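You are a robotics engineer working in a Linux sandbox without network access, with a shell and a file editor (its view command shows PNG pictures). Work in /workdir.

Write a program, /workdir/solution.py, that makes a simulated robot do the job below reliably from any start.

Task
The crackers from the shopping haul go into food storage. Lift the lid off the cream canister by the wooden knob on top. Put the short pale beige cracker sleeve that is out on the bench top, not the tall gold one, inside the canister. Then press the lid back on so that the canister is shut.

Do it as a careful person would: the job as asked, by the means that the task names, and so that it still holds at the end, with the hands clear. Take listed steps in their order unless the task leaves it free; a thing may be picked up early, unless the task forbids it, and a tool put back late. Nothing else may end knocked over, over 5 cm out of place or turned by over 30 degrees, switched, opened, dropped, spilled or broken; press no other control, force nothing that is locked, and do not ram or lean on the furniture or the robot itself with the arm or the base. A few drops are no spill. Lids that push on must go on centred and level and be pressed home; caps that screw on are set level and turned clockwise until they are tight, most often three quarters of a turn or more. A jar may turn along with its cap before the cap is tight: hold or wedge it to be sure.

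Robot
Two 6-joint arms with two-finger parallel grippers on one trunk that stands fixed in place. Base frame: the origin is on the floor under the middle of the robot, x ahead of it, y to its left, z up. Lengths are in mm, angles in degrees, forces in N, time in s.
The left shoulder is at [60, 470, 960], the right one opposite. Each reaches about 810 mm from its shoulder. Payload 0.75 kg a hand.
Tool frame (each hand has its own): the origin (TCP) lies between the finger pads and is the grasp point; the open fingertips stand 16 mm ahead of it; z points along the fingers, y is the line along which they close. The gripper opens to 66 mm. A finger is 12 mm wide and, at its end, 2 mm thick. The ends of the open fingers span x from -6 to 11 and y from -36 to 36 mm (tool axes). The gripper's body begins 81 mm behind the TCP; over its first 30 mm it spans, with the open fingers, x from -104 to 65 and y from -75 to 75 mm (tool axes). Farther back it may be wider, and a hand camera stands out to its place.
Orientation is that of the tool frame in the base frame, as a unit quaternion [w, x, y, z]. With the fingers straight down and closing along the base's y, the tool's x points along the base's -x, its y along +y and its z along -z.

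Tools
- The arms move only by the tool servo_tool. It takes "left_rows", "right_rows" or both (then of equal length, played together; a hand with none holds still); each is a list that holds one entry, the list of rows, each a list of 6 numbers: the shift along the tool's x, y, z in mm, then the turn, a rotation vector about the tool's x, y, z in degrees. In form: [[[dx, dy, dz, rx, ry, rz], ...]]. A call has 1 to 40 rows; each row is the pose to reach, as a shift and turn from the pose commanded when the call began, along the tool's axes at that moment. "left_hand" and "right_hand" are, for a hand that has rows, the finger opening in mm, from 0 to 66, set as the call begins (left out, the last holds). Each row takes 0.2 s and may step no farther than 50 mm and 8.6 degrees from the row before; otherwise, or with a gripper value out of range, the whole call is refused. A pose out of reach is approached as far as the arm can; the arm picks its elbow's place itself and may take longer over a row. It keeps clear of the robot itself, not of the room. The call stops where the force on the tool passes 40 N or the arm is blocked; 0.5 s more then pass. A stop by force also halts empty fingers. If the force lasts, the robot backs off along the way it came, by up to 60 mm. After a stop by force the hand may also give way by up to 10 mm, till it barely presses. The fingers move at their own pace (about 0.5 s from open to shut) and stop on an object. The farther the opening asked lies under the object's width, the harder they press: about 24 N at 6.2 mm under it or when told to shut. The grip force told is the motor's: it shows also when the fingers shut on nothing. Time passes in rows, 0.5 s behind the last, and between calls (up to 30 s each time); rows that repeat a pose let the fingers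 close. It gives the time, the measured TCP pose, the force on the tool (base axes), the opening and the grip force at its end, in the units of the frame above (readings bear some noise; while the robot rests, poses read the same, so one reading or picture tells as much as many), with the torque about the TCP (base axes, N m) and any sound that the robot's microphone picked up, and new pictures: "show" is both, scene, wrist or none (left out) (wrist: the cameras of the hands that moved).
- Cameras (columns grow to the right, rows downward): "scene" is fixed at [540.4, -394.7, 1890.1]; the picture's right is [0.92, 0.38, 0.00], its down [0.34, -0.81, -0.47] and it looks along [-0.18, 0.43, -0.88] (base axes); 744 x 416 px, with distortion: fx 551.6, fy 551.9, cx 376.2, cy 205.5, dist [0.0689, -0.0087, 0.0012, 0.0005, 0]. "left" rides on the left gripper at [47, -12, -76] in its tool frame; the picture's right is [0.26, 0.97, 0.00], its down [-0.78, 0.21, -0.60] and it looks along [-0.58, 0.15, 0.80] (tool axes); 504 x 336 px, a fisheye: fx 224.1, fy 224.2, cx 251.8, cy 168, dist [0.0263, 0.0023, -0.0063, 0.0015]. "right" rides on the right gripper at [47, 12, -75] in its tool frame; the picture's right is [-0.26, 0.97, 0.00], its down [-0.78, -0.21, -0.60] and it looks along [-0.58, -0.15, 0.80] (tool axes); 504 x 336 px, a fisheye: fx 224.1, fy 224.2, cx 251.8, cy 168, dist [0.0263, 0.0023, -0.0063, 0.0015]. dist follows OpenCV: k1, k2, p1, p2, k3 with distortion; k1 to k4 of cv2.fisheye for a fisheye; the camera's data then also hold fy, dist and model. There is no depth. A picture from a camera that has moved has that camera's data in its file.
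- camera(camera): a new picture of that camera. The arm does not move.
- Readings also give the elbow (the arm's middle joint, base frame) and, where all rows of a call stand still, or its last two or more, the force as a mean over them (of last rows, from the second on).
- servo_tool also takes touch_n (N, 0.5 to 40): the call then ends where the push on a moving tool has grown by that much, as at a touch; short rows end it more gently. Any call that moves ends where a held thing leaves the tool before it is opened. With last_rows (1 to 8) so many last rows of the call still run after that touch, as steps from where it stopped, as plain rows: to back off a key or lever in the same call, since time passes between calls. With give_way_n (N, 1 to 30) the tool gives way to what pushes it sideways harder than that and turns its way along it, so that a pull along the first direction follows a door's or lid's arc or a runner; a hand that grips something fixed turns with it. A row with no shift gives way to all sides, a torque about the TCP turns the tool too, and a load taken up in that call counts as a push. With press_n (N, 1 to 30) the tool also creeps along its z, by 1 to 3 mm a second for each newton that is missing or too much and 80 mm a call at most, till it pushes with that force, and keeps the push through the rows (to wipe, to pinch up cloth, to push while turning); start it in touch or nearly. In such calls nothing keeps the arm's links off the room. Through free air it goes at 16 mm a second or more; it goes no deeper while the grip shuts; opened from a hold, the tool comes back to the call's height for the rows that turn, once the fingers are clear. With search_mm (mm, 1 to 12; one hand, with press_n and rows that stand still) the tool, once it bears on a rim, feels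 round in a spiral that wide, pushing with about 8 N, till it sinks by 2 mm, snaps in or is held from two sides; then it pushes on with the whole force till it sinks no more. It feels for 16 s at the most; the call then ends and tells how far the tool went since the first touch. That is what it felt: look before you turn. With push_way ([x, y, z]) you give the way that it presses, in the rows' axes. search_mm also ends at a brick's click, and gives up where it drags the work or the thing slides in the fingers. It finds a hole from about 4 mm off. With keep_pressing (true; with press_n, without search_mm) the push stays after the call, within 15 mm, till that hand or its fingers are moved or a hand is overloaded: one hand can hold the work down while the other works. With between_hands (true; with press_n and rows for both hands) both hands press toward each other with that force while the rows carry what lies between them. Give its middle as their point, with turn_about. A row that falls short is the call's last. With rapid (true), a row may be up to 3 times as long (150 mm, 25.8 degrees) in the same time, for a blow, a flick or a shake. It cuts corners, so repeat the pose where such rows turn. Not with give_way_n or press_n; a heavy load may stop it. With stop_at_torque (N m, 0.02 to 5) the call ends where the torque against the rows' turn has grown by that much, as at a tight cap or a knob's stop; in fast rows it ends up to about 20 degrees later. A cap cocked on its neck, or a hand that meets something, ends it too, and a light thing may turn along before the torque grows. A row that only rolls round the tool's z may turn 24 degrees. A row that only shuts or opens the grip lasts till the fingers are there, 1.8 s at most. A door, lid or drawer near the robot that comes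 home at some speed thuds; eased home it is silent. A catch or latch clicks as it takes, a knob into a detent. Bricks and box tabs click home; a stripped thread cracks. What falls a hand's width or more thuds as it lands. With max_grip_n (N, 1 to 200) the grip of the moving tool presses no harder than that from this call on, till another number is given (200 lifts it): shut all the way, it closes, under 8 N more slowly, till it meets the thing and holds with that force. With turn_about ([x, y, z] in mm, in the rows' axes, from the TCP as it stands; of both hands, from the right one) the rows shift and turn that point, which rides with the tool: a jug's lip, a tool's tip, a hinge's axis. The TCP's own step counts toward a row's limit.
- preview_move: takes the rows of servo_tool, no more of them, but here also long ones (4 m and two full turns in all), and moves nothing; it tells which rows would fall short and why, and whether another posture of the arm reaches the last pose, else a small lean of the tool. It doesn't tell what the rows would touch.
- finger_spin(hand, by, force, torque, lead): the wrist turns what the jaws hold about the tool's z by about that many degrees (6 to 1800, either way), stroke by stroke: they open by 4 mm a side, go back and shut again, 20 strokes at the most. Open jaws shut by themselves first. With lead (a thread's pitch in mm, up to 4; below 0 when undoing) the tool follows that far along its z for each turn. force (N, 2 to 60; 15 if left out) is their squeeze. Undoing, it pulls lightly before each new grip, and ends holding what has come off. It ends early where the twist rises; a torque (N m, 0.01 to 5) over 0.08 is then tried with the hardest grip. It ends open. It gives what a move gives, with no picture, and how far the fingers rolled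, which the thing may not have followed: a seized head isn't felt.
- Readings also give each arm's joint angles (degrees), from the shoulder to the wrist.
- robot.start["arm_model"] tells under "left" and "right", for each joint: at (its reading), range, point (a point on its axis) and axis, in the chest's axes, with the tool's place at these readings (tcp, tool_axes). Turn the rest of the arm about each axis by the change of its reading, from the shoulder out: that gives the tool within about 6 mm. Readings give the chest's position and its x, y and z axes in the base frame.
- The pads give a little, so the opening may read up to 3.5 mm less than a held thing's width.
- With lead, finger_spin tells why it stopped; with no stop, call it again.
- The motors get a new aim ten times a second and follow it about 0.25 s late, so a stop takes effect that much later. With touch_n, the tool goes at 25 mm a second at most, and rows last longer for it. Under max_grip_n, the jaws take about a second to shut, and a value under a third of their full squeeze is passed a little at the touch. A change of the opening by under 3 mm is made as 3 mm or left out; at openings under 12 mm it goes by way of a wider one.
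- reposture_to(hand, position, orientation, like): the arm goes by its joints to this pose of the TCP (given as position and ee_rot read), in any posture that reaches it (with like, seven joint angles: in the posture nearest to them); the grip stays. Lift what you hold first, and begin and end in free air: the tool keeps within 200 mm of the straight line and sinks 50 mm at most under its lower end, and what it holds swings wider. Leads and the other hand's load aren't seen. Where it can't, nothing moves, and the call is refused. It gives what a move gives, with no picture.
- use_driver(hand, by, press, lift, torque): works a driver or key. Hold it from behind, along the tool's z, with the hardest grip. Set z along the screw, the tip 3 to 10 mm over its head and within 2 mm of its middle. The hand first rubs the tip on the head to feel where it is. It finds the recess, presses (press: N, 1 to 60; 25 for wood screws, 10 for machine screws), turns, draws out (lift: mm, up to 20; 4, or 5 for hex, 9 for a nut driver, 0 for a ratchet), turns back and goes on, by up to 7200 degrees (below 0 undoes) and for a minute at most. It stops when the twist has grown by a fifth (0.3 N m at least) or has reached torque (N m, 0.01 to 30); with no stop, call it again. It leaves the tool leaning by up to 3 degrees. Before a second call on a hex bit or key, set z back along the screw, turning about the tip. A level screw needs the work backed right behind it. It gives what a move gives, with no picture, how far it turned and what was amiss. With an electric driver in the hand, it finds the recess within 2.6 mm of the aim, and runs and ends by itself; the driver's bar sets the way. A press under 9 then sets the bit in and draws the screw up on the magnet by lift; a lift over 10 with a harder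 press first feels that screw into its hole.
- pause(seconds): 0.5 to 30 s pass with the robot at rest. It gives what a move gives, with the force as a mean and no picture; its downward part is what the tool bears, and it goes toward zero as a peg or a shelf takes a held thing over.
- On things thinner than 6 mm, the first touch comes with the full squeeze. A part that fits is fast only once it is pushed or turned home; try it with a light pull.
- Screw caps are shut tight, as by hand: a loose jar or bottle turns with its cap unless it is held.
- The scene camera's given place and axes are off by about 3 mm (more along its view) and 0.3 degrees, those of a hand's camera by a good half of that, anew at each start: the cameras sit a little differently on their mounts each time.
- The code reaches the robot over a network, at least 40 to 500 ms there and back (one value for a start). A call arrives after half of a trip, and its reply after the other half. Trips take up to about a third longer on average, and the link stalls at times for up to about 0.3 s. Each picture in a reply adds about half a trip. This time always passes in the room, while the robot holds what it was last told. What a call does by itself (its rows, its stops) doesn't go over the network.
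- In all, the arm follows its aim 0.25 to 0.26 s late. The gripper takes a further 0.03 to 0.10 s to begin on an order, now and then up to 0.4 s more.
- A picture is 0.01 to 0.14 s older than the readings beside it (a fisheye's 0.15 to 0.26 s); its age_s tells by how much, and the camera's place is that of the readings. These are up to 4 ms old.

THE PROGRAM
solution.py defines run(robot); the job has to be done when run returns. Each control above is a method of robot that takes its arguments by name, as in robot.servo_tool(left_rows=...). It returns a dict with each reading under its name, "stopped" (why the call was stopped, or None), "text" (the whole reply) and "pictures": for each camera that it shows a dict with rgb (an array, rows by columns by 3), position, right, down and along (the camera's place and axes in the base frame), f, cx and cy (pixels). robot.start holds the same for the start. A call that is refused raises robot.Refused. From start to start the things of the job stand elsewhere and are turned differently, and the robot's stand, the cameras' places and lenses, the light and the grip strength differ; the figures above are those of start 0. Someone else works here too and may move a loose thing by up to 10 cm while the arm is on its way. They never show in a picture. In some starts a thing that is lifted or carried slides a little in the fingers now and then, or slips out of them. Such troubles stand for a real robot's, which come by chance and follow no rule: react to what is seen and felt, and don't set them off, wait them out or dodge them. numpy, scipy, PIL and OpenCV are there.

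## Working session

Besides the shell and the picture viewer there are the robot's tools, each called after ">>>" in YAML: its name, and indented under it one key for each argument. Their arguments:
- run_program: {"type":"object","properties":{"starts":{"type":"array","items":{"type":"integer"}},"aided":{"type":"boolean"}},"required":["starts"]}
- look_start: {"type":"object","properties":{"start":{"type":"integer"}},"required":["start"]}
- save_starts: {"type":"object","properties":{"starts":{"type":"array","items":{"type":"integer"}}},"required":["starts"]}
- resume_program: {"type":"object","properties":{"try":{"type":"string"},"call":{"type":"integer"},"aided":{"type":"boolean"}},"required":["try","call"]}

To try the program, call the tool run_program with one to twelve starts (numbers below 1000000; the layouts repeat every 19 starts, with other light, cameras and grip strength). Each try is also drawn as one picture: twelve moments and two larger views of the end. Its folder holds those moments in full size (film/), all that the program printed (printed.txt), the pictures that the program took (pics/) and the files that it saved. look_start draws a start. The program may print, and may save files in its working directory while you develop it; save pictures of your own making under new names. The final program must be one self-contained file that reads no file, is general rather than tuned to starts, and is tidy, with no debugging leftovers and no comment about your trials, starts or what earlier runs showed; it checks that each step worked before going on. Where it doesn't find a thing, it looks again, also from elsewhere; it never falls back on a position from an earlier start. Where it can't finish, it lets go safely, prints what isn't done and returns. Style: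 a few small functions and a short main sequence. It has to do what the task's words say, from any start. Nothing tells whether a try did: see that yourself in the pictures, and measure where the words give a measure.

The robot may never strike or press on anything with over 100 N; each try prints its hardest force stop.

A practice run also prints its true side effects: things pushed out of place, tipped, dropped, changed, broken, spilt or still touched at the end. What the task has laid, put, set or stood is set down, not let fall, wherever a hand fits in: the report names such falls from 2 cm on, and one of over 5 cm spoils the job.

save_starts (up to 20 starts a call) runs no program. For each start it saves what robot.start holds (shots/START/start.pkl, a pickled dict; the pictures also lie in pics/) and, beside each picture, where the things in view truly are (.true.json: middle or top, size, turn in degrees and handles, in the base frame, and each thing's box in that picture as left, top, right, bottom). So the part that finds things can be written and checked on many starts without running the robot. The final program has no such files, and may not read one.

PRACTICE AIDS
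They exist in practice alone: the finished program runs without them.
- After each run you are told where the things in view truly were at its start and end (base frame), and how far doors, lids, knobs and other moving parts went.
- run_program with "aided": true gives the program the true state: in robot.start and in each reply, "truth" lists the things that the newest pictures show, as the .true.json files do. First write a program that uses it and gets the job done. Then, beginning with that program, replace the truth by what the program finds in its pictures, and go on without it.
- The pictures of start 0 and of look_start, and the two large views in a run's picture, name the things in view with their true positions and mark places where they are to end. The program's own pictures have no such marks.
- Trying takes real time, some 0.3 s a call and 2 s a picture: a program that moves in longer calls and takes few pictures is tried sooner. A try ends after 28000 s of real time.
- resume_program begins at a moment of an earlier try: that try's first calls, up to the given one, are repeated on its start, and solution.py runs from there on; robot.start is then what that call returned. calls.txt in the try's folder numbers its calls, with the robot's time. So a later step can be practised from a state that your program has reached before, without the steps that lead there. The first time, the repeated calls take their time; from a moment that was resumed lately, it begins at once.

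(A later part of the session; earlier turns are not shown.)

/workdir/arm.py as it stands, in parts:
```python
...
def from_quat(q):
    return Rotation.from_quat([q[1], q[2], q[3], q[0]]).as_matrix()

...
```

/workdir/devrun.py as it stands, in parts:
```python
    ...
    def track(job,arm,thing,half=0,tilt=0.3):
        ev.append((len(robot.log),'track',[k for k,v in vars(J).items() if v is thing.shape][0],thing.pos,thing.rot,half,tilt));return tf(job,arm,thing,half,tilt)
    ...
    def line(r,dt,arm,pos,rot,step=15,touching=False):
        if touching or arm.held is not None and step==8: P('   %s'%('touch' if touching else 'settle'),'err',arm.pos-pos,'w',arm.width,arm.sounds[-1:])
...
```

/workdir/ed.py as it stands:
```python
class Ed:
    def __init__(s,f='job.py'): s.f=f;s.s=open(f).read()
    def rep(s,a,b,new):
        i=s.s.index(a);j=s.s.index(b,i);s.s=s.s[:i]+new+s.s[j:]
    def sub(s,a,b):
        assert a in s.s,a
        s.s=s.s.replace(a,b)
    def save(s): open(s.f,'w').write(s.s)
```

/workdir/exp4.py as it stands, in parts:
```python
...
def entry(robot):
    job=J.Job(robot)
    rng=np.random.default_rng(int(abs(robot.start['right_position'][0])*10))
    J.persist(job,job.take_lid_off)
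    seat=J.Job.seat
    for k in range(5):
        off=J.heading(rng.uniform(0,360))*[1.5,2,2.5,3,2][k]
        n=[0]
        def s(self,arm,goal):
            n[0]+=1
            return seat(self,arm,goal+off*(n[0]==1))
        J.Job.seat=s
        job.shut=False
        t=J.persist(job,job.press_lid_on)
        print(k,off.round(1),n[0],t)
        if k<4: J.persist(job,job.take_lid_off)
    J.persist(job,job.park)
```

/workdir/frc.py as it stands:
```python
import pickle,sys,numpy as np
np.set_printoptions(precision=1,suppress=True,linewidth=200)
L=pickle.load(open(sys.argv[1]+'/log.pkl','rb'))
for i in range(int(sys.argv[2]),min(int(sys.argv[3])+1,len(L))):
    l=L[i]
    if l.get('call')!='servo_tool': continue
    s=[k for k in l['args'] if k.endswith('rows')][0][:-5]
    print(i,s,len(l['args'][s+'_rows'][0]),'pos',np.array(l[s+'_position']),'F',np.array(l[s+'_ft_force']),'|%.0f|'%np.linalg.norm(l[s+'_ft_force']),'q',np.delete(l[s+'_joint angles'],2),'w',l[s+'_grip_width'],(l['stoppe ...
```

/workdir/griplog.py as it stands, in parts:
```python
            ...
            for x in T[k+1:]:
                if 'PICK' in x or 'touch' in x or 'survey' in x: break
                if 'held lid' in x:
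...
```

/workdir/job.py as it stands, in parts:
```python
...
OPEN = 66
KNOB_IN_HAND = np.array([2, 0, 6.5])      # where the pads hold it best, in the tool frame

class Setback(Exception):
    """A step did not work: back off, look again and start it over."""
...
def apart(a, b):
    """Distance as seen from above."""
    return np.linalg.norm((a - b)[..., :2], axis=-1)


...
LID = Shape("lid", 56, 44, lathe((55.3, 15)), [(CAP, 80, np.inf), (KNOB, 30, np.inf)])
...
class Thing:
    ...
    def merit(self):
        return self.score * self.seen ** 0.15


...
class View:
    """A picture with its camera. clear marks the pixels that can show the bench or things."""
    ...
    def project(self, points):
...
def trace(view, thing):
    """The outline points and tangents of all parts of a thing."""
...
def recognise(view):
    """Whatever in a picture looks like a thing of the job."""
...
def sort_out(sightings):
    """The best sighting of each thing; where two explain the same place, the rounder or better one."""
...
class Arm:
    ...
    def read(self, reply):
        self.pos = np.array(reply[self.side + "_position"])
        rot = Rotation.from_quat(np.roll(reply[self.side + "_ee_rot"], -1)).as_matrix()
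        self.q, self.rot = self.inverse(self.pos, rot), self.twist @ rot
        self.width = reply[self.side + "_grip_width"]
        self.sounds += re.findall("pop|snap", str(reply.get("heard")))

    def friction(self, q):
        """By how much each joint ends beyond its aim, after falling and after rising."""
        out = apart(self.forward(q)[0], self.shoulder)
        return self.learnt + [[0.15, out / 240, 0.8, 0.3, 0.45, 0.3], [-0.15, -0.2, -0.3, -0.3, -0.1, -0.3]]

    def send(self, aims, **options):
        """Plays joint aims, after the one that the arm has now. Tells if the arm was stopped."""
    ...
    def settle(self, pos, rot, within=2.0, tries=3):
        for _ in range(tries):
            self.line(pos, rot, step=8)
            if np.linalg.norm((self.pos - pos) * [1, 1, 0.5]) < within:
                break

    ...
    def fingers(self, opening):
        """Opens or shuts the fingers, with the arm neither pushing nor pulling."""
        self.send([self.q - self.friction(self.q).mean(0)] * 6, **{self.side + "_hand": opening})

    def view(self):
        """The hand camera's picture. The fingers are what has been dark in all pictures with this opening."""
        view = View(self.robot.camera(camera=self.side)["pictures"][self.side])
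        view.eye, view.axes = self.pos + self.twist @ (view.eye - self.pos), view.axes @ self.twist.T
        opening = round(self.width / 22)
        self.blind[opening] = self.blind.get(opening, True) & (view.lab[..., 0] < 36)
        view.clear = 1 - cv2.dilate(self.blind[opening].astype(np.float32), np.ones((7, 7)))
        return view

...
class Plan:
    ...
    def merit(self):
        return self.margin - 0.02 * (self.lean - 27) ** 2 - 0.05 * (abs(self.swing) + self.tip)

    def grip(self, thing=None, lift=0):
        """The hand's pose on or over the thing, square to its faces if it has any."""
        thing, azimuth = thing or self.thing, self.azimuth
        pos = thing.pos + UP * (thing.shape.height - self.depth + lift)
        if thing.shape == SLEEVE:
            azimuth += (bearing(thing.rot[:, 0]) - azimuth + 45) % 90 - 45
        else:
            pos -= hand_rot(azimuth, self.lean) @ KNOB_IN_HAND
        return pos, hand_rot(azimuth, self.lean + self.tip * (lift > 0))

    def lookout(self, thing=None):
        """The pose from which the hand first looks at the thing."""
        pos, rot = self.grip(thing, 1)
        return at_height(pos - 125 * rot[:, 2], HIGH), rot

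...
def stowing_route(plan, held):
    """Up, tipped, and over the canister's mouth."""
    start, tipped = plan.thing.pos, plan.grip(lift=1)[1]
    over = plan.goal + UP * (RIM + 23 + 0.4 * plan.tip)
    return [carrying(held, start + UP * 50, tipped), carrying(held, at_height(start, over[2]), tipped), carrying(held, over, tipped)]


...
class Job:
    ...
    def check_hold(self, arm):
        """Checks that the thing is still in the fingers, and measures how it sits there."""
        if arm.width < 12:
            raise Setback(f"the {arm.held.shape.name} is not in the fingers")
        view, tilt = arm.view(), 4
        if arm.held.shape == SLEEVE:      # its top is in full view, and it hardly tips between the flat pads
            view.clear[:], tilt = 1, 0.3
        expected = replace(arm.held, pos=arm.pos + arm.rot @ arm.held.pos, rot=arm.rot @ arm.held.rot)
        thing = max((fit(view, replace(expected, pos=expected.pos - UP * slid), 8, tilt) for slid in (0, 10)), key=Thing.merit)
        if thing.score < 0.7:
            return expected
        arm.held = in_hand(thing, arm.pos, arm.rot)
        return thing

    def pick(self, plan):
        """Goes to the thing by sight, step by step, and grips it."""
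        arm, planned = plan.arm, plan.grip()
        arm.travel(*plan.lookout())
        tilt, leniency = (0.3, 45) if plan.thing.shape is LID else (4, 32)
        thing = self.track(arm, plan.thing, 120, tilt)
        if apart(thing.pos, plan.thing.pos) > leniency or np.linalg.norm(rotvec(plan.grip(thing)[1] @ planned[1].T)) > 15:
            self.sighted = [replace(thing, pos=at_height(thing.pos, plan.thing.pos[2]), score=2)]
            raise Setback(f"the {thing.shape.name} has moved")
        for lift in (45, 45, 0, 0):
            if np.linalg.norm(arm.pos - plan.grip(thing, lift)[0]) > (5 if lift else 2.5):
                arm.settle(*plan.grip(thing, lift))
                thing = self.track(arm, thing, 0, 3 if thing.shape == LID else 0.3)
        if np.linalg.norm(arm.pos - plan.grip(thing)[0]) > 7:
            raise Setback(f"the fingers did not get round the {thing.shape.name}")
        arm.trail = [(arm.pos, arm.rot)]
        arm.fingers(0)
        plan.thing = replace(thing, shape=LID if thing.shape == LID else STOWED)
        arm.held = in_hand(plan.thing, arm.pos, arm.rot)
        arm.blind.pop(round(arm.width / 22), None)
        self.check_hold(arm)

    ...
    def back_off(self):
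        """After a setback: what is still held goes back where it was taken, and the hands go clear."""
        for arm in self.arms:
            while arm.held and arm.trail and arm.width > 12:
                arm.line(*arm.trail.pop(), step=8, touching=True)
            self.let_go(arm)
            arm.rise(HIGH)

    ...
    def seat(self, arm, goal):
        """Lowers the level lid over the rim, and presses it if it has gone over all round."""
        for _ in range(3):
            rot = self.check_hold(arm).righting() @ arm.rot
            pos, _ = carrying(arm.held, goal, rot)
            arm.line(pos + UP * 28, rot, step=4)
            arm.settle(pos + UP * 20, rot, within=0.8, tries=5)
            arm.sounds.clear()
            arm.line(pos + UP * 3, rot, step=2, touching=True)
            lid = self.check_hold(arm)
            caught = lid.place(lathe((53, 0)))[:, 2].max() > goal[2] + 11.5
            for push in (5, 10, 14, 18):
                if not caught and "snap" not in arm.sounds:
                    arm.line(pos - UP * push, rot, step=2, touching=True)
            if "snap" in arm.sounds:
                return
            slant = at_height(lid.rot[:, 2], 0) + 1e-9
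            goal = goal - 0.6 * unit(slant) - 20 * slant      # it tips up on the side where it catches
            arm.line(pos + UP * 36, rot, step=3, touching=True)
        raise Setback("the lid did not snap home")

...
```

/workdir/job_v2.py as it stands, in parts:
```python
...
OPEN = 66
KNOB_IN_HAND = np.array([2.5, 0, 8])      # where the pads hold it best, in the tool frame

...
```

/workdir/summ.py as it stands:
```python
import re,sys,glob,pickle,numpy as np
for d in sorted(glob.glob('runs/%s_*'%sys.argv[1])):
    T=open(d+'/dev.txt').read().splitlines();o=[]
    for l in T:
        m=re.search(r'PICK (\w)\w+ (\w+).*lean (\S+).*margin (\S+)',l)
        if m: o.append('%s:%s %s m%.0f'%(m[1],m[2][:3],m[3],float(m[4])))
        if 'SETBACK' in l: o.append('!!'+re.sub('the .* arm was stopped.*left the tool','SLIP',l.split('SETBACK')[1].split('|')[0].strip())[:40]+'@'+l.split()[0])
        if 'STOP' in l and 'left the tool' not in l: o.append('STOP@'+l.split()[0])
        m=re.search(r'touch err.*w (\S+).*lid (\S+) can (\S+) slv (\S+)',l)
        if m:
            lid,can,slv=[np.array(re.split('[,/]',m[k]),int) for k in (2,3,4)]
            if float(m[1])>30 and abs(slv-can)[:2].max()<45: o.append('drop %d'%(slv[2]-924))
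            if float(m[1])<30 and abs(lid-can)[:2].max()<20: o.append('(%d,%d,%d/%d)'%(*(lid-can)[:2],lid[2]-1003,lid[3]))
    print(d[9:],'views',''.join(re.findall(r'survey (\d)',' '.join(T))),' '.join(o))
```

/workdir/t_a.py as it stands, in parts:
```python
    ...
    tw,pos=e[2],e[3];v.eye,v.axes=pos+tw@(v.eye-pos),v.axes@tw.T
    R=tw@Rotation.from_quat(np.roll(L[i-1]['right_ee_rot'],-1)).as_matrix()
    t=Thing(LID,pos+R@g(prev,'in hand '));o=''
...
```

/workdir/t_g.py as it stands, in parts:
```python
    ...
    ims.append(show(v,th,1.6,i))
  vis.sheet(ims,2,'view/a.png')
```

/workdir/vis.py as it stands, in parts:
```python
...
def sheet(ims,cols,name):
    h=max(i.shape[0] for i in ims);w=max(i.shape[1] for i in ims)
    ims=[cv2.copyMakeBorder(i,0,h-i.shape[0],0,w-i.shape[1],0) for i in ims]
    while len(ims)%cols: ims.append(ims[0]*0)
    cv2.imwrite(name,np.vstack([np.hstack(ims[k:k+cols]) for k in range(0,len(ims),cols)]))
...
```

```bash
cd /workdir && awk '$1>=118 && $1<=160' runs/024_start69/dev.txt | cut -c1-195; python frc.py runs/024_start69 134 146; python - <<'E'
import pickle
L=pickle.load(open('runs/024_start69/log.pkl','rb'))
print(L[144]['stopped'],L[144]['args'].keys(),L[144]['args']['right_rows'][0][::2])
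E
```

```text
121 survey 3 views 5.1s lid [ 421 -283  860] 0.73; short [388 -96 860] 0.90; tall  [388 272 860] 0.92; canis [400 -91 860] 1.00  | lid 404,-284,882/0 can 400,-91,927/0 slv 410,-94,924/0
124    see canister [ 387.8 -111.4  844.9] r[-2.4  3.5  0. ] 0.98/0.98 tcp [ 324.1  -94.4 1129.4] q2 61  | lid 404,-284,882/0 can 400,-91,927/0 slv 410,-94,924/0
127    see canister [ 403.5 -100.1  850.7] r[ 0. -0.  0.] 1.00/0.85 tcp [ 400.1  -98.9 1050.6] q2 63  | lid 404,-284,882/0 can 400,-91,927/0 slv 410,-94,924/0
129    see canister [ 403.4 -100.1  850.8] r[ 0. -0.  0.] 0.98/0.81 tcp [ 400.1 -101.1 1039.1] q2 65  | lid 404,-284,882/0 can 400,-91,927/0 slv 410,-94,924/0
130 PICK right lid az 5 lean 32+0 swing 0 margin 22.0 goal [ 404.  -100.   971.8]  | lid 404,-284,882/0 can 400,-91,927/0 slv 410,-94,924/0
132    see lid [ 387.5 -294.5  839.9] r[-0.  0.  0.] 0.81/1.00 tcp [ 349.9 -290.2 1130.5] q2 92  | lid 404,-284,882/0 can 400,-91,927/0 slv 410,-94,924/0
134    see lid [ 405.  -297.3  848.1] r[-2.   2.5 -0. ] 0.98/0.92 tcp [ 381.  -294.2  927.4] q2 120  | lid 404,-284,882/0 can 400,-91,927/0 slv 410,-94,924/0
136    see lid [ 406.1 -292.4  850.1] r[ 0.5  0.3 -0. ] 0.98/0.90 tcp [ 402.  -294.8  936.3] q2 113  | lid 404,-284,882/0 can 400,-91,927/0 slv 410,-94,924/0
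140    see lid [ 411.8 -293.1  851.1] r[-0.7 -0.5 -0. ] 1.00/0.82 tcp [ 402.8 -290.   898.1] q2 116  | lid 406,-282,882/0 can 400,-91,927/0 slv 410,-94,924/0
143    see lid [ 417.1 -295.3  851.3] r[-0.2 -0.1 -0. ] 1.00/0.83 tcp [ 407.9 -292.7  896.3] q2 116  | lid 413,-284,882/0 can 400,-91,927/0 slv 410,-94,924/0
144 STOP stopped in row 2 (right hand): the force on the tool passed its limit  q2 116  | lid 412,-269,882/0 can 400,-91,927/0 slv 410,-94,924/0
145    held lid [ 417.1 -295.1  851.2] r[-0. -0. -0.] 1.00/0.83 in hand [-18.2   3.3  43.9] w 57.8  | lid 412,-269,882/0 can 400,-91,927/0 slv 410,-94,924/0
148    held lid [ 420.1 -298.4 1016.2] r[-0.1 -0.5 -1.2] 1.00/0.83 in hand [-18.2   3.3  43.9] w 57.8  | lid 411,-270,882/0 can 400,-91,927/0 slv 410,-94,924/0
150    held lid [ 403.1  -98.8 1004. ] r[-0.9  1.4 -1.7] 1.00/0.83 in hand [-18.2   3.3  43.9] w 57.8  | lid 411,-270,882/0 can 400,-91,927/0 slv 410,-94,924/0
152    settle err [-2.3  0.6 -1.1] w 57.8 ['pop']  | lid 411,-270,882/0 can 400,-91,927/0 slv 410,-94,924/0
153    settle err [-0.9  0.9 -5.4] w 57.8 ['pop']  | lid 411,-270,882/0 can 400,-91,927/0 slv 410,-94,924/0
154    settle err [ 0.  -0.3 -0.1] w 57.8 ['pop']  | lid 411,-270,882/0 can 400,-91,927/0 slv 410,-94,924/0
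155    touch err [-0.9  0.1 -2. ] w 57.8 []  | lid 411,-270,882/0 can 400,-91,927/0 slv 410,-94,924/0
156    held lid [404.  -99.9 962. ] r[-2.7 -3.6 -2.1] 0.86/0.81 in hand [-23.3   2.7  53.6] w 57.8  | lid 411,-270,882/0 can 400,-91,927/0 slv 410,-94,924/0
157    touch err [-1.6 -0.3 -1.9] w 57.8 []  | lid 411,-270,882/0 can 400,-91,927/0 slv 410,-94,924/0
158    touch err [-1.2  0.2 -2.5] w 57.8 []  | lid 411,-270,882/0 can 400,-91,927/0 slv 410,-94,924/0
159    touch err [-1.1 -0.2 -0.5] w 57.8 []  | lid 411,-270,882/0 can 400,-91,927/0 slv 410,-94,924/0
160    touch err [-0.7 -0.  -2.7] w 57.8 []  | lid 411,-270,882/0 can 400,-91,927/0 slv 410,-94,924/0
135 right 10 pos [ 402.  -294.8  936.3] F [-10.7  -6.8  -1.6] |13| q [  34.8   -3.7  124.3  -25.5   36.9 -133.6] w 66.0 
137 right 10 pos [ 401.8 -289.6  897.7] F [-2.3 -0.7 13.4] |14| q [  35.6    1.   127.8  -32.5   29.1 -125.8] w 66.0 
138 right 3 pos [ 402.3 -289.5  897.6] F [-2.9  4.8 14.1] |15| q [  35.4    1.   127.8  -32.2   28.8 -126.1] w 65.6 
139 right 3 pos [ 402.8 -290.   898.1] F [-2.   5.4 17.9] |19| q [  35.2    1.   127.8  -31.8   28.7 -126.5] w 65.3 
141 right 4 pos [ 409.1 -291.6  897.5] F [-11.5  -6.1   9.6] |16| q [  34.8    1.9  126.7  -32.8   29.4 -124.6] w 66.0 
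142 right 3 pos [ 407.9 -292.7  896.3] F [ 6.4  5.6 16. ] |18| q [  35.1    1.9  127.   -33.7   29.5 -126.5] w 65.6 
144 right 6 pos [ 408.1 -292.4  898. ] F [-2.3 -1.7 -0.2] |3| q [  35.1    1.6  127.2  -34.3   29.3 -125.5] w 57.8 stopped in row 2 (ri
146 right 25 pos [ 410.8 -295.4 1062.9] F [ 0.1  1.1 -7.5] |8| q [  34.5   -9.9  105.6  -18.5   60.2 -146.2] w 57.8 
stopped in row 2 (right hand): the force on the tool passed its limit at 40 N (the readings are from after the stop); the commanded pose is now the measured one dict_keys(['right_rows', 'right_hand']) [[13.433, -1.475, -9.464, 0.968, 2.217, 0.025], [13.433, -1.475, -9.464, 0.968, 2.217, 0.025], [13.433, -1.475, -9.464, 0.968, 2.217, 0.025]]
```

```bash
cd /workdir && python - <<'E'
import pickle,cv2,numpy as np
from vis import sheet
from job import *
ims=[]
for d,idx in (('024_start69',(140,143,145)),('024_start71',None),('024_start63',None),('024_start70',None)):
    L=pickle.load(open(f'runs/{d}/log.pkl','rb'));ev=pickle.load(open(f'runs/{d}/ev.pkl','rb'))
    if idx is None: idx=[[e[0] for e in ev if e[1]=='see' and e[2]=='lid'][-1]]
    for i in idx:
        p=L[i]['pictures']['right'];im=p['rgb'][:,:,::-1].copy();v=View(p);j=i
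        while 'right_position' not in L[j]: j-=1
        pos=np.array(L[j]['right_position']);rot=Rotation.from_quat(np.roll(L[j]['right_ee_rot'],-1)).as_matrix()
        for q in product((-6,11),(-33,33),(16,)):
            u=v.project(pos+rot@np.array(q,float));cv2.circle(im,tuple(u.round().astype(int).tolist()),2,(0,0,255),-1)
        print(d,i,(rot.T@(v.eye-pos)).round(1),L[j]['right_ft_force'])
        cv2.putText(im,f'{d} {i}',(5,20),0,.6,(0,0,255),2);ims.append(im)
sheet(ims,3,'view/a.png')
E
```

```text
024_start69 140 [ 47.   11.2 -72.8] [-2.0, 5.4, 17.9]
024_start69 143 [ 47.2  11.4 -73.5] [6.4, 5.6, 16.0]
024_start69 145 [ 47.8  11.7 -73.3] [-2.3, -1.7, -0.2]
024_start71 139 [ 45.   12.7 -74.6] [2.3, 1.4, 6.5]
024_start63 139 [ 46.2  14.  -73.9] [1.9, 1.6, 7.1]
024_start70 209 [ 44.8  11.3 -74.4] [4.1, 1.2, 6.1]
```

View /workdir/view/a.png

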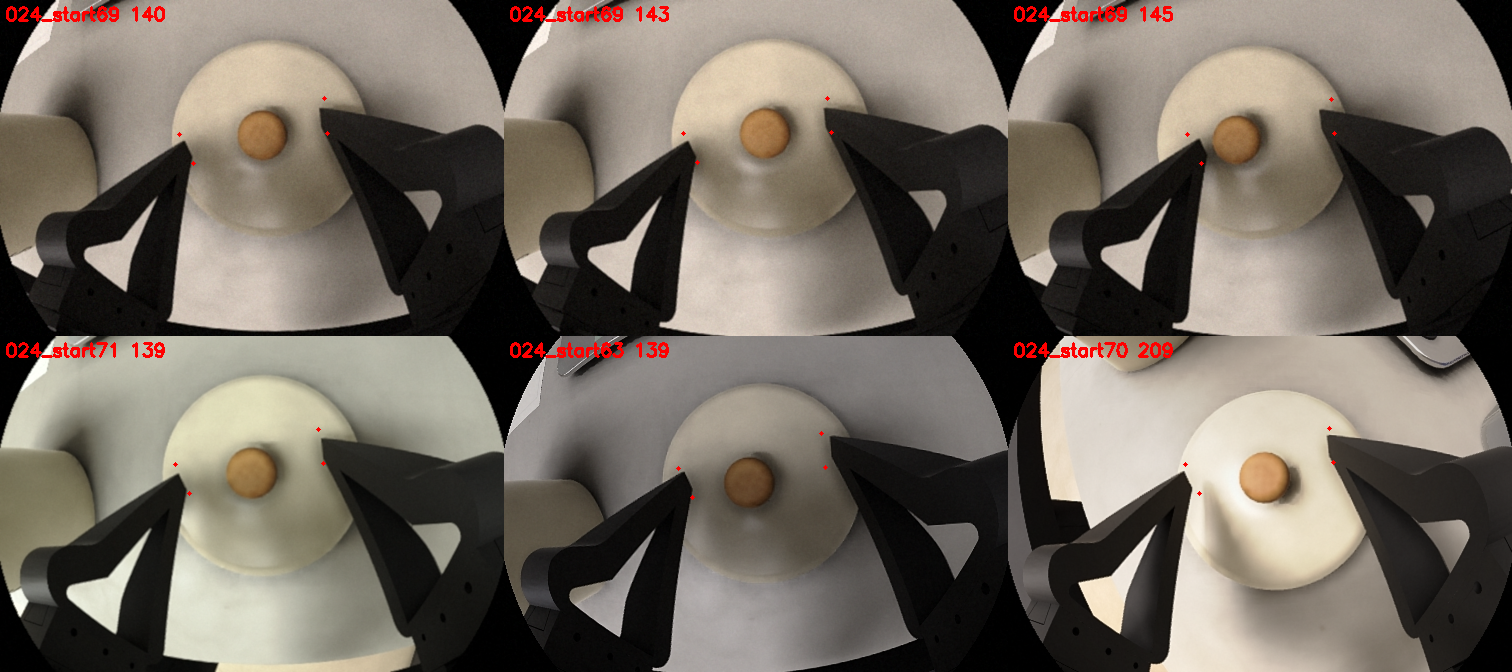

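```bash
cd /workdir && python - <<'E'
from ed import Ed
e=Ed()
e.sub("KNOB_IN_HAND = np.array([2, 0, 6.5]) ","KNOB_IN_HAND = np.array([2.5, 0, 8]) ")
e.sub('''        self.send([self.q - self.friction(self.q).mean(0)] * 6, **{self.side + "_hand": opening})
''','''        for _ in range(3):
            if not self.send([self.q - self.friction(self.q).mean(0)] * 6, **{self.side + "_hand": opening}):
                return
        raise Setback(f"the {self.side} fingers were halted")

    def holds(self):
        return self.held and abs(self.width - (20 if self.held.shape == LID else 44)) < 7
''')
e.sub("self.tip * (lift > 0))","self.tip * (lift > 20))")
e.sub("pos, rot = self.grip(thing, 1)","pos, rot = self.grip(thing, 45)")
e.sub("plan.grip(lift=1)[1]","plan.grip(lift=45)[1]")
e.rep("        for lift in (45, 45, 0, 0):","        if np.linalg.norm(arm.pos - plan.grip(thing)[0]) > 7:",'''        for lift in (45, 45, 8, 8):
            if np.linalg.norm(arm.pos - plan.grip(thing, lift)[0]) > 2 + lift / 15:
                arm.settle(*plan.grip(thing, lift))
                thing = self.track(arm, thing, 0, 3 if thing.shape == LID else 0.3)
        arm.line(*plan.grip(thing), step=3, touching=True)
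''')
e.sub('''        if arm.width < 12:
            raise Setback(f"the {arm.held.shape.name} is not in''','''        if not arm.holds():
            raise Setback(f"the {arm.held.shape.name} is not in''')
e.sub('''            if arm.width < 12:
                raise Setback(f"the {arm.held.shape.name} slipped''','''            if not arm.holds():
                raise Setback(f"the {arm.held.shape.name} slipped''')
e.sub("while arm.held and arm.trail and arm.width > 12:","while arm.holds() and arm.trail:")
e.save()
E
python - <<'E'
import re
s=open('/workdir/summ.py').read()
s=s.replace("if float(m[1])>30 and","if 30<float(m[1])<50 and")
open('/workdir/summ.py','w').write(s)
s=open('/workdir/griplog.py').read()
s=s.replace("if 'PICK' in x or 'touch' in x or 'survey' in x: break","if 'PICK' in x or 'touch' in x and seq or 'survey' in x: break")
open('/workdir/griplog.py','w').write(s)
E
sed -n '/PICK right short/,/survey/p' runs/024_start70/dev.txt | cut -c1-150 | head -3; grep survey runs/024_start70/dev.txt | sed -n 3,5p | cut -c1-200;  grep "survey\|PICK" runs/024_start60/dev.txt | sed -n 4,10p | cut -c1-200; grep "survey" runs/024_start69/dev.txt | tail -4 | cut -c1-200
```

```text
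 82 PICK right short sleeve az 14 lean 37+22 swing 0 margin 4.0 goal [496.2 -44.8 860.3]  | lid 496,-225,882/0 can 499,-44,927/0 slv 421,29,920/0
 84    see short sleeve [411.3  28.6 850.1] r[  -1.8    0.1 -164.2] 0.98/1.00 tcp [ 312.    15.1 1133.2] q2 60  | lid 496,-225,882/0 can 499,-44,927/0
 86    see short sleeve [417.7  26.2 855.5] r[  -0.5    0.1 -163.7] 0.90/1.00 tcp [ 416.3   29.  1004.3] q2 64  | lid 496,-225,882/0 can 499,-44,927/0
 43 survey 3 views 5.6s lid [ 498 -223  860] 0.78; short [482 167 860] 0.88; tall  [488 333 860] 0.84; canis [514 -49 860] 0.88  | lid 496,-225,882/0 can 499,-44,927/0 slv 481,155,920/0
 73 survey 3 views 4.1s lid [ 498 -223  860] 0.80; short [423  37 860] 0.87; tall  [489 333 860] 0.82; canis [496 -29 860] 0.88  | lid 496,-225,882/0 can 499,-44,927/0 slv 421,29,920/0
117 survey 3 views 4.7s lid [ 498 -223  860] 0.84; short [495 -37 860] 0.90; tall  [489 333 860] 0.84; canis [502 -41 860] 0.89  | lid 496,-225,882/0 can 499,-44,927/0 slv 513,-40,924/0
 42 survey 3 views 5.5s lid [ 553 -279  860] 0.84; short [530 107 860] 0.95; tall  [541 285 860] 0.88; canis [553 -99 860] 0.96  | lid 553,-275,882/0 can 553,-96,927/0 slv 531,105,920/0
 42 PICK left short sleeve az -0 lean 37+0 swing -30 margin 22.0 goal [470.7  58.5 860. ]  | lid 553,-275,882/0 can 553,-96,927/0 slv 531,105,920/0
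 70 survey 3 views 4.4s lid [ 553 -279  860] 0.80; short [481  56 860] 0.98; tall  [541 285 860] 0.85; canis [553 -99 860] 0.96  | lid 553,-275,882/0 can 553,-96,927/0 slv 480,56,920/0
 70 PICK left short sleeve az 326 lean 44+0 swing 30 margin 17.1 goal [470.7 -13.3 860. ]  | lid 553,-275,882/0 can 553,-96,927/0 slv 480,56,920/0
 99 survey 3 views 4.6s lid [ 555 -277  860] 0.85; short [474 -11 860] 0.96; tall  [539 286 860] 0.84; canis [553 -98 860] 0.97  | lid 553,-275,882/0 can 553,-96,927/0 slv 475,-11,920/0
110 PICK right short sleeve az -1 lean 44+22 swing 0 margin 22.0 goal [551.3 -91.9 862.9]  | lid 553,-275,882/0 can 553,-96,927/0 slv 475,-11,920/0
145 survey 3 views 4.5s lid [ 553 -280  860] 0.83; short [ 563 -100  860] 1.00; tall  [541 285 860] 0.86; canis [552 -98 860] 0.97  | lid 553,-275,882/0 can 553,-95,927/0 slv 564,-95,924/0
116 survey 3 views 4.8s lid [ 418 -283  860] 0.72; short [409 -94 860] 0.98; tall  [388 272 860] 0.90; canis [400 -91 860] 0.99  | lid 404,-284,882/0 can 400,-91,927/0 slv 410,-94,924/0
121 survey 3 views 5.1s lid [ 421 -283  860] 0.73; short [388 -96 860] 0.90; tall  [388 272 860] 0.92; canis [400 -91 860] 1.00  | lid 404,-284,882/0 can 400,-91,927/0 slv 410,-94,924/0
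198 survey 3 views 4.6s lid [ 411 -268  860] 0.99; short [384 -94 860] 0.90; tall  [389 271 860] 0.95; canis [400 -91 860] 1.00  | lid 412,-267,882/0 can 400,-91,927/0 slv 410,-94,924/0
243 survey 3 views 4.8s lid [401 -85 981] 0.95; short [394 370 860] 0.86; tall  [389 272 860] 0.98; canis [401 -85 860] 0.00  | lid 401,-84,1003/0 can 401,-84,927/0 slv 411,-89,924/0
```

```bash
cd /workdir && cat > t_surv.py <<'E'
import sys,glob,pickle,re,numpy as np,os
from multiprocessing import Pool
import job as J
from job import *
def one(d):
    T=open(d+'/dev.txt').read().splitlines();L=pickle.load(open(d+'/log.pkl','rb'));ev=pickle.load(open(d+'/ev.pkl','rb'));out=[]
    for l in T:
        m=re.match(r'\s*(\d+) survey (\d)',l)
        if not m: continue
        i=int(m[1]);idx=[k for k in range(1,i+1) if L[k].get('pictures')][-int(m[2]):][:3]
        tr={n:np.array(re.split('[,/]',re.search(r'\|.* '+n+r' (\S+)',l)[1]),float) for n in ('lid','can','slv')}
        tall=[t for x in L[:i+1] for t in x.get('truth',[]) if t['name']=='butter cracker sleeve'][-1]['centre']
        S=[]
        for n,k in enumerate(idx):
            v=View(list(L[k]['pictures'].values())[0])
            if v.on_hand: v.clear=[e for e in ev if e[0]==k and e[1]=='view'][0][4].astype(np.float32)
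            for t in recognise(v):
                S.append(([k for k,x in vars(J).items() if x is t.shape][0],n,t.pos,t.rot,t.score,t.seen))
        out.append((d[5:],i,tr,np.array(tall),S,idx))
    return out
if __name__=='__main__':
    ds=[d for p in sys.argv[2:] for d in sorted(glob.glob('runs/%s*'%p))]
    with Pool(2) as P: R=sum(P.map(one,ds),[])
    pickle.dump(R,open(sys.argv[1],'wb'));print(len(R))
E
time OMP_NUM_THREADS=1 timeout 570 python t_surv.py surv1.pkl 023 024
```

```text
129
real	4m51.657s
user	9m0.092s
sys	0m22.126s
```

```bash
cd /workdir && cat > t_surv2.py <<'E'
import pickle,sys,numpy as np,job as J,collections
from job import *
np.set_printoptions(precision=2,suppress=True,linewidth=200)
R=sum((pickle.load(open(f,'rb')) for f in sys.argv[1:]),[])
true=collections.defaultdict(list);false=collections.defaultdict(list);err=collections.defaultdict(list)
for d,i,tr,tall,S,idx in R:
    shut=tr['lid'][2]>990;inside=apart(tr['slv'][:3],tr['can'][:3])<40
    want={'SEATED_LID':tr['lid'] if shut else None,'LID':None if shut else tr['lid'],'CANISTER':None if shut else tr['can'],'SLEEVE':None if inside else tr['slv'],'STOWED':tr['slv'] if inside and not shut else None,'TALL':tall}
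    things=[Thing(getattr(J,n),p,r,s,se) for n,v,p,r,s,se in S];F=sort_out(things)
    for n,w in want.items():
        sh=getattr(J,n);c=[t for t in things if t.shape is sh]
        g=[t.merit() for t in c if w is not None and apart(t.pos,w[:3])<35]
        if w is not None: true[n].append((max(g,default=0),d,i))
        others=[tr['lid'][:3],tr['can'][:3],tr['slv'][:3],tall]
        b=[t for t in c if (w is None or apart(t.pos,w[:3])>=35) and (n=='STOWED' and not shut and not inside or n in('SEATED_LID','LID','CANISTER') and not (shut and n=='CANISTER') or n in ('SLEEVE','TALL') and min(apart(t.pos,o) for o in others)>60)]
        if b: t=max(b,key=Thing.merit);false[n].append((t.merit(),d,i,t.pos[:2].round()))
        if w is not None:
            if sh not in F or F[sh].shape is not sh or apart(F[sh].pos,w[:3])>35: print('WRONG',d,i,n)
            else: err[n].append(apart(F[sh].pos,w[:3]))
for n in true:
    print(n,'true',np.percentile([x[0] for x in true[n]],[0,5,50]),min(true[n])[1:],'err',np.percentile(err[n],[50,90,100]).round(),'false',len(false[n]),['%.2f %s %d %s'%x for x in sorted(false[n],key=lambda x:-x[0])[:3]])
E
python t_surv2.py surv1.pkl
```

```text
WRONG 023_start60 184 TALL
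SEATED_LID true [0.82 0.84 0.95] ('023_start63', 153) err [ 4. 12. 19.] false 1 ['0.53 024_start69 121 [ 365. -128.]']
SLEEVE true [0.78 0.88 0.96] ('023_start58', 75) err [ 5. 12. 16.] false 52 ['0.88 024_start69 45 [393. 358.]', '0.88 024_start69 74 [394. 366.]', '0.87 024_start69 116 [397. 371.]']
TALL true [0.79 0.83 0.92] ('023_start61', 36) err [ 6. 12. 15.] false 21 ['0.75 023_start68 71 [378. 140.]', '0.72 023_start68 107 [377. 136.]', '0.71 023_start63 42 [412. 296.]']
LID true [0.72 0.78 0.86] ('024_start69', 74) err [ 6. 17. 26.] false 16 ['0.68 023_start57 113 [ 541. -188.]', '0.67 024_start70 122 [ 535. -182.]', '0.67 024_start70 156 [ 535. -183.]']
CANISTER true [0.84 0.87 0.95] ('023_start61', 70) err [ 4. 11. 23.] false 1 ['0.74 023_start60 70 [ 585. -110.]']
STOWED true [0.9 0.9 1. ] ('023_start57', 113) err [ 4. 18. 26.] false 2 ['0.88 024_start69 45 [638. 100.]', '0.86 023_start67 36 [ 408. -147.]']
```

```bash
cd /workdir && cat > t_show.py <<'E'
import pickle,sys,cv2,numpy as np,job as J
from job import *
from vis import sheet
R=sum((pickle.load(open(f,'rb')) for f in sys.argv[1].split(',')),[]);ims=[]
for a in sys.argv[2:]:
    d,i,name,x,y=a.split(':');r=[r for r in R if r[0]==d and r[1]==int(i)][0];L=pickle.load(open(f'runs/{d}/log.pkl','rb'))
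    c=[s for s in r[4] if s[0]==name and apart(s[2],np.array([float(x),float(y),0]))<30];s=max(c,key=lambda s:s[4]*s[5]**.15)
    p=list(L[r[5][s[1]]]['pictures'].values())[0];v=View(p);t=Thing(getattr(J,name),s[2],s[3])
    uv=v.project(trace(v,t)[0]);c=uv.mean(0).astype(int);h=45
    im=cv2.copyMakeBorder(p['rgb'][:,:,::-1].copy(),h,h,h,h,0)[c[1]:c[1]+2*h,c[0]:c[0]+2*h];im=cv2.resize(im,None,fx=4,fy=4,interpolation=cv2.INTER_CUBIC)
    for u in ((uv-c+h+.5)*4).astype(int): cv2.circle(im,tuple(u.tolist()),1,(0,0,255),-1)
    cv2.putText(im,f'{d[2:]} {i} {name} v{s[1]} {s[4]:.2f}',(2,14),0,.45,(255,0,0),1);ims.append(im)
sheet(ims,4,'view/a.png')
E
python t_show.py surv1.pkl 024_start69:45:SLEEVE:393:358 024_start69:45:STOWED:638:100 023_start67:36:STOWED:408:-147 023_start58:75:SLEEVE:330:60 023_start57:113:STOWED:510:-40 023_start68:71:TALL:378:140 023_start57:113:LID:541:-188 024_start69:74:LID:410:-284 2>&1 | tail -3; python - <<'E'
import pickle,numpy as np
from job import apart
R=pickle.load(open('/workdir/surv1.pkl','rb'));seen=set()
for d,i,tr,tall,S,idx in R:
    for n,v,p,r,s,se in S:
        if n=='SLEEVE' and min(apart(p,o) for o in [tr['lid'][:3],tr['can'][:3],tr['slv'][:3],tall])>60 and (d,v,*(p[:2]//60)) not in seen:
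            seen.add((d,v,*(p[:2]//60)));print(d,i,'v',v,p[:2].round(),'rel tall',(p-tall)[:2].round(),'%.2f %.2f'%(s,se))
E
```

```text
023_start58 10 v 1 [277. 390.] rel tall [-114.   65.] 0.66 0.79
023_start58 37 v 1 [465. 283.] rel tall [ 74. -42.] 0.62 0.78
023_start58 75 v 1 [255. 462.] rel tall [-136.  137.] 0.68 1.00
023_start59 37 v 1 [587. 297.] rel tall [ 96. -28.] 0.60 1.00
023_start59 42 v 1 [604. 297.] rel tall [113. -28.] 0.63 0.95
023_start60 37 v 1 [670. 237.] rel tall [129. -38.] 0.61 0.83
023_start61 70 v 1 [449. 257.] rel tall [ 58. -18.] 0.75 0.93
023_start63 71 v 1 [427. 174.] rel tall [ 36. -51.] 0.63 0.90
023_start65 72 v 1 [507. 242.] rel tall [ 66. -33.] 0.71 1.00
023_start66 38 v 2 [431. 117.] rel tall [ -60. -208.] 0.69 1.00
023_start66 106 v 1 [546. 297.] rel tall [ 55. -28.] 0.67 0.85
023_start67 9 v 1 [427. 172.] rel tall [ 36. -53.] 0.70 0.76
023_start67 9 v 2 [427. 378.] rel tall [ 36. 153.] 0.68 1.00
023_start68 9 v 2 [426. 317.] rel tall [35. 92.] 0.78 1.00
023_start68 41 v 1 [442. 172.] rel tall [ 51. -53.] 0.69 0.74
024_start60 10 v 1 [680. 235.] rel tall [139. -40.] 0.64 0.78
024_start60 198 v 2 [ 310. -415.] rel tall [-231. -690.] 0.66 1.00
024_start63 69 v 1 [427. 176.] rel tall [ 36. -49.] 0.63 0.91
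024_start66 41 v 2 [433. 119.] rel tall [ -58. -206.] 0.71 1.00
024_start69 11 v 2 [397. 362.] rel tall [ 6. 87.] 0.86 1.00
024_start69 40 v 2 [397. 357.] rel tall [ 6. 82.] 0.85 1.00
024_start69 74 v 1 [432. 226.] rel tall [ 41. -49.] 0.62 1.00
```

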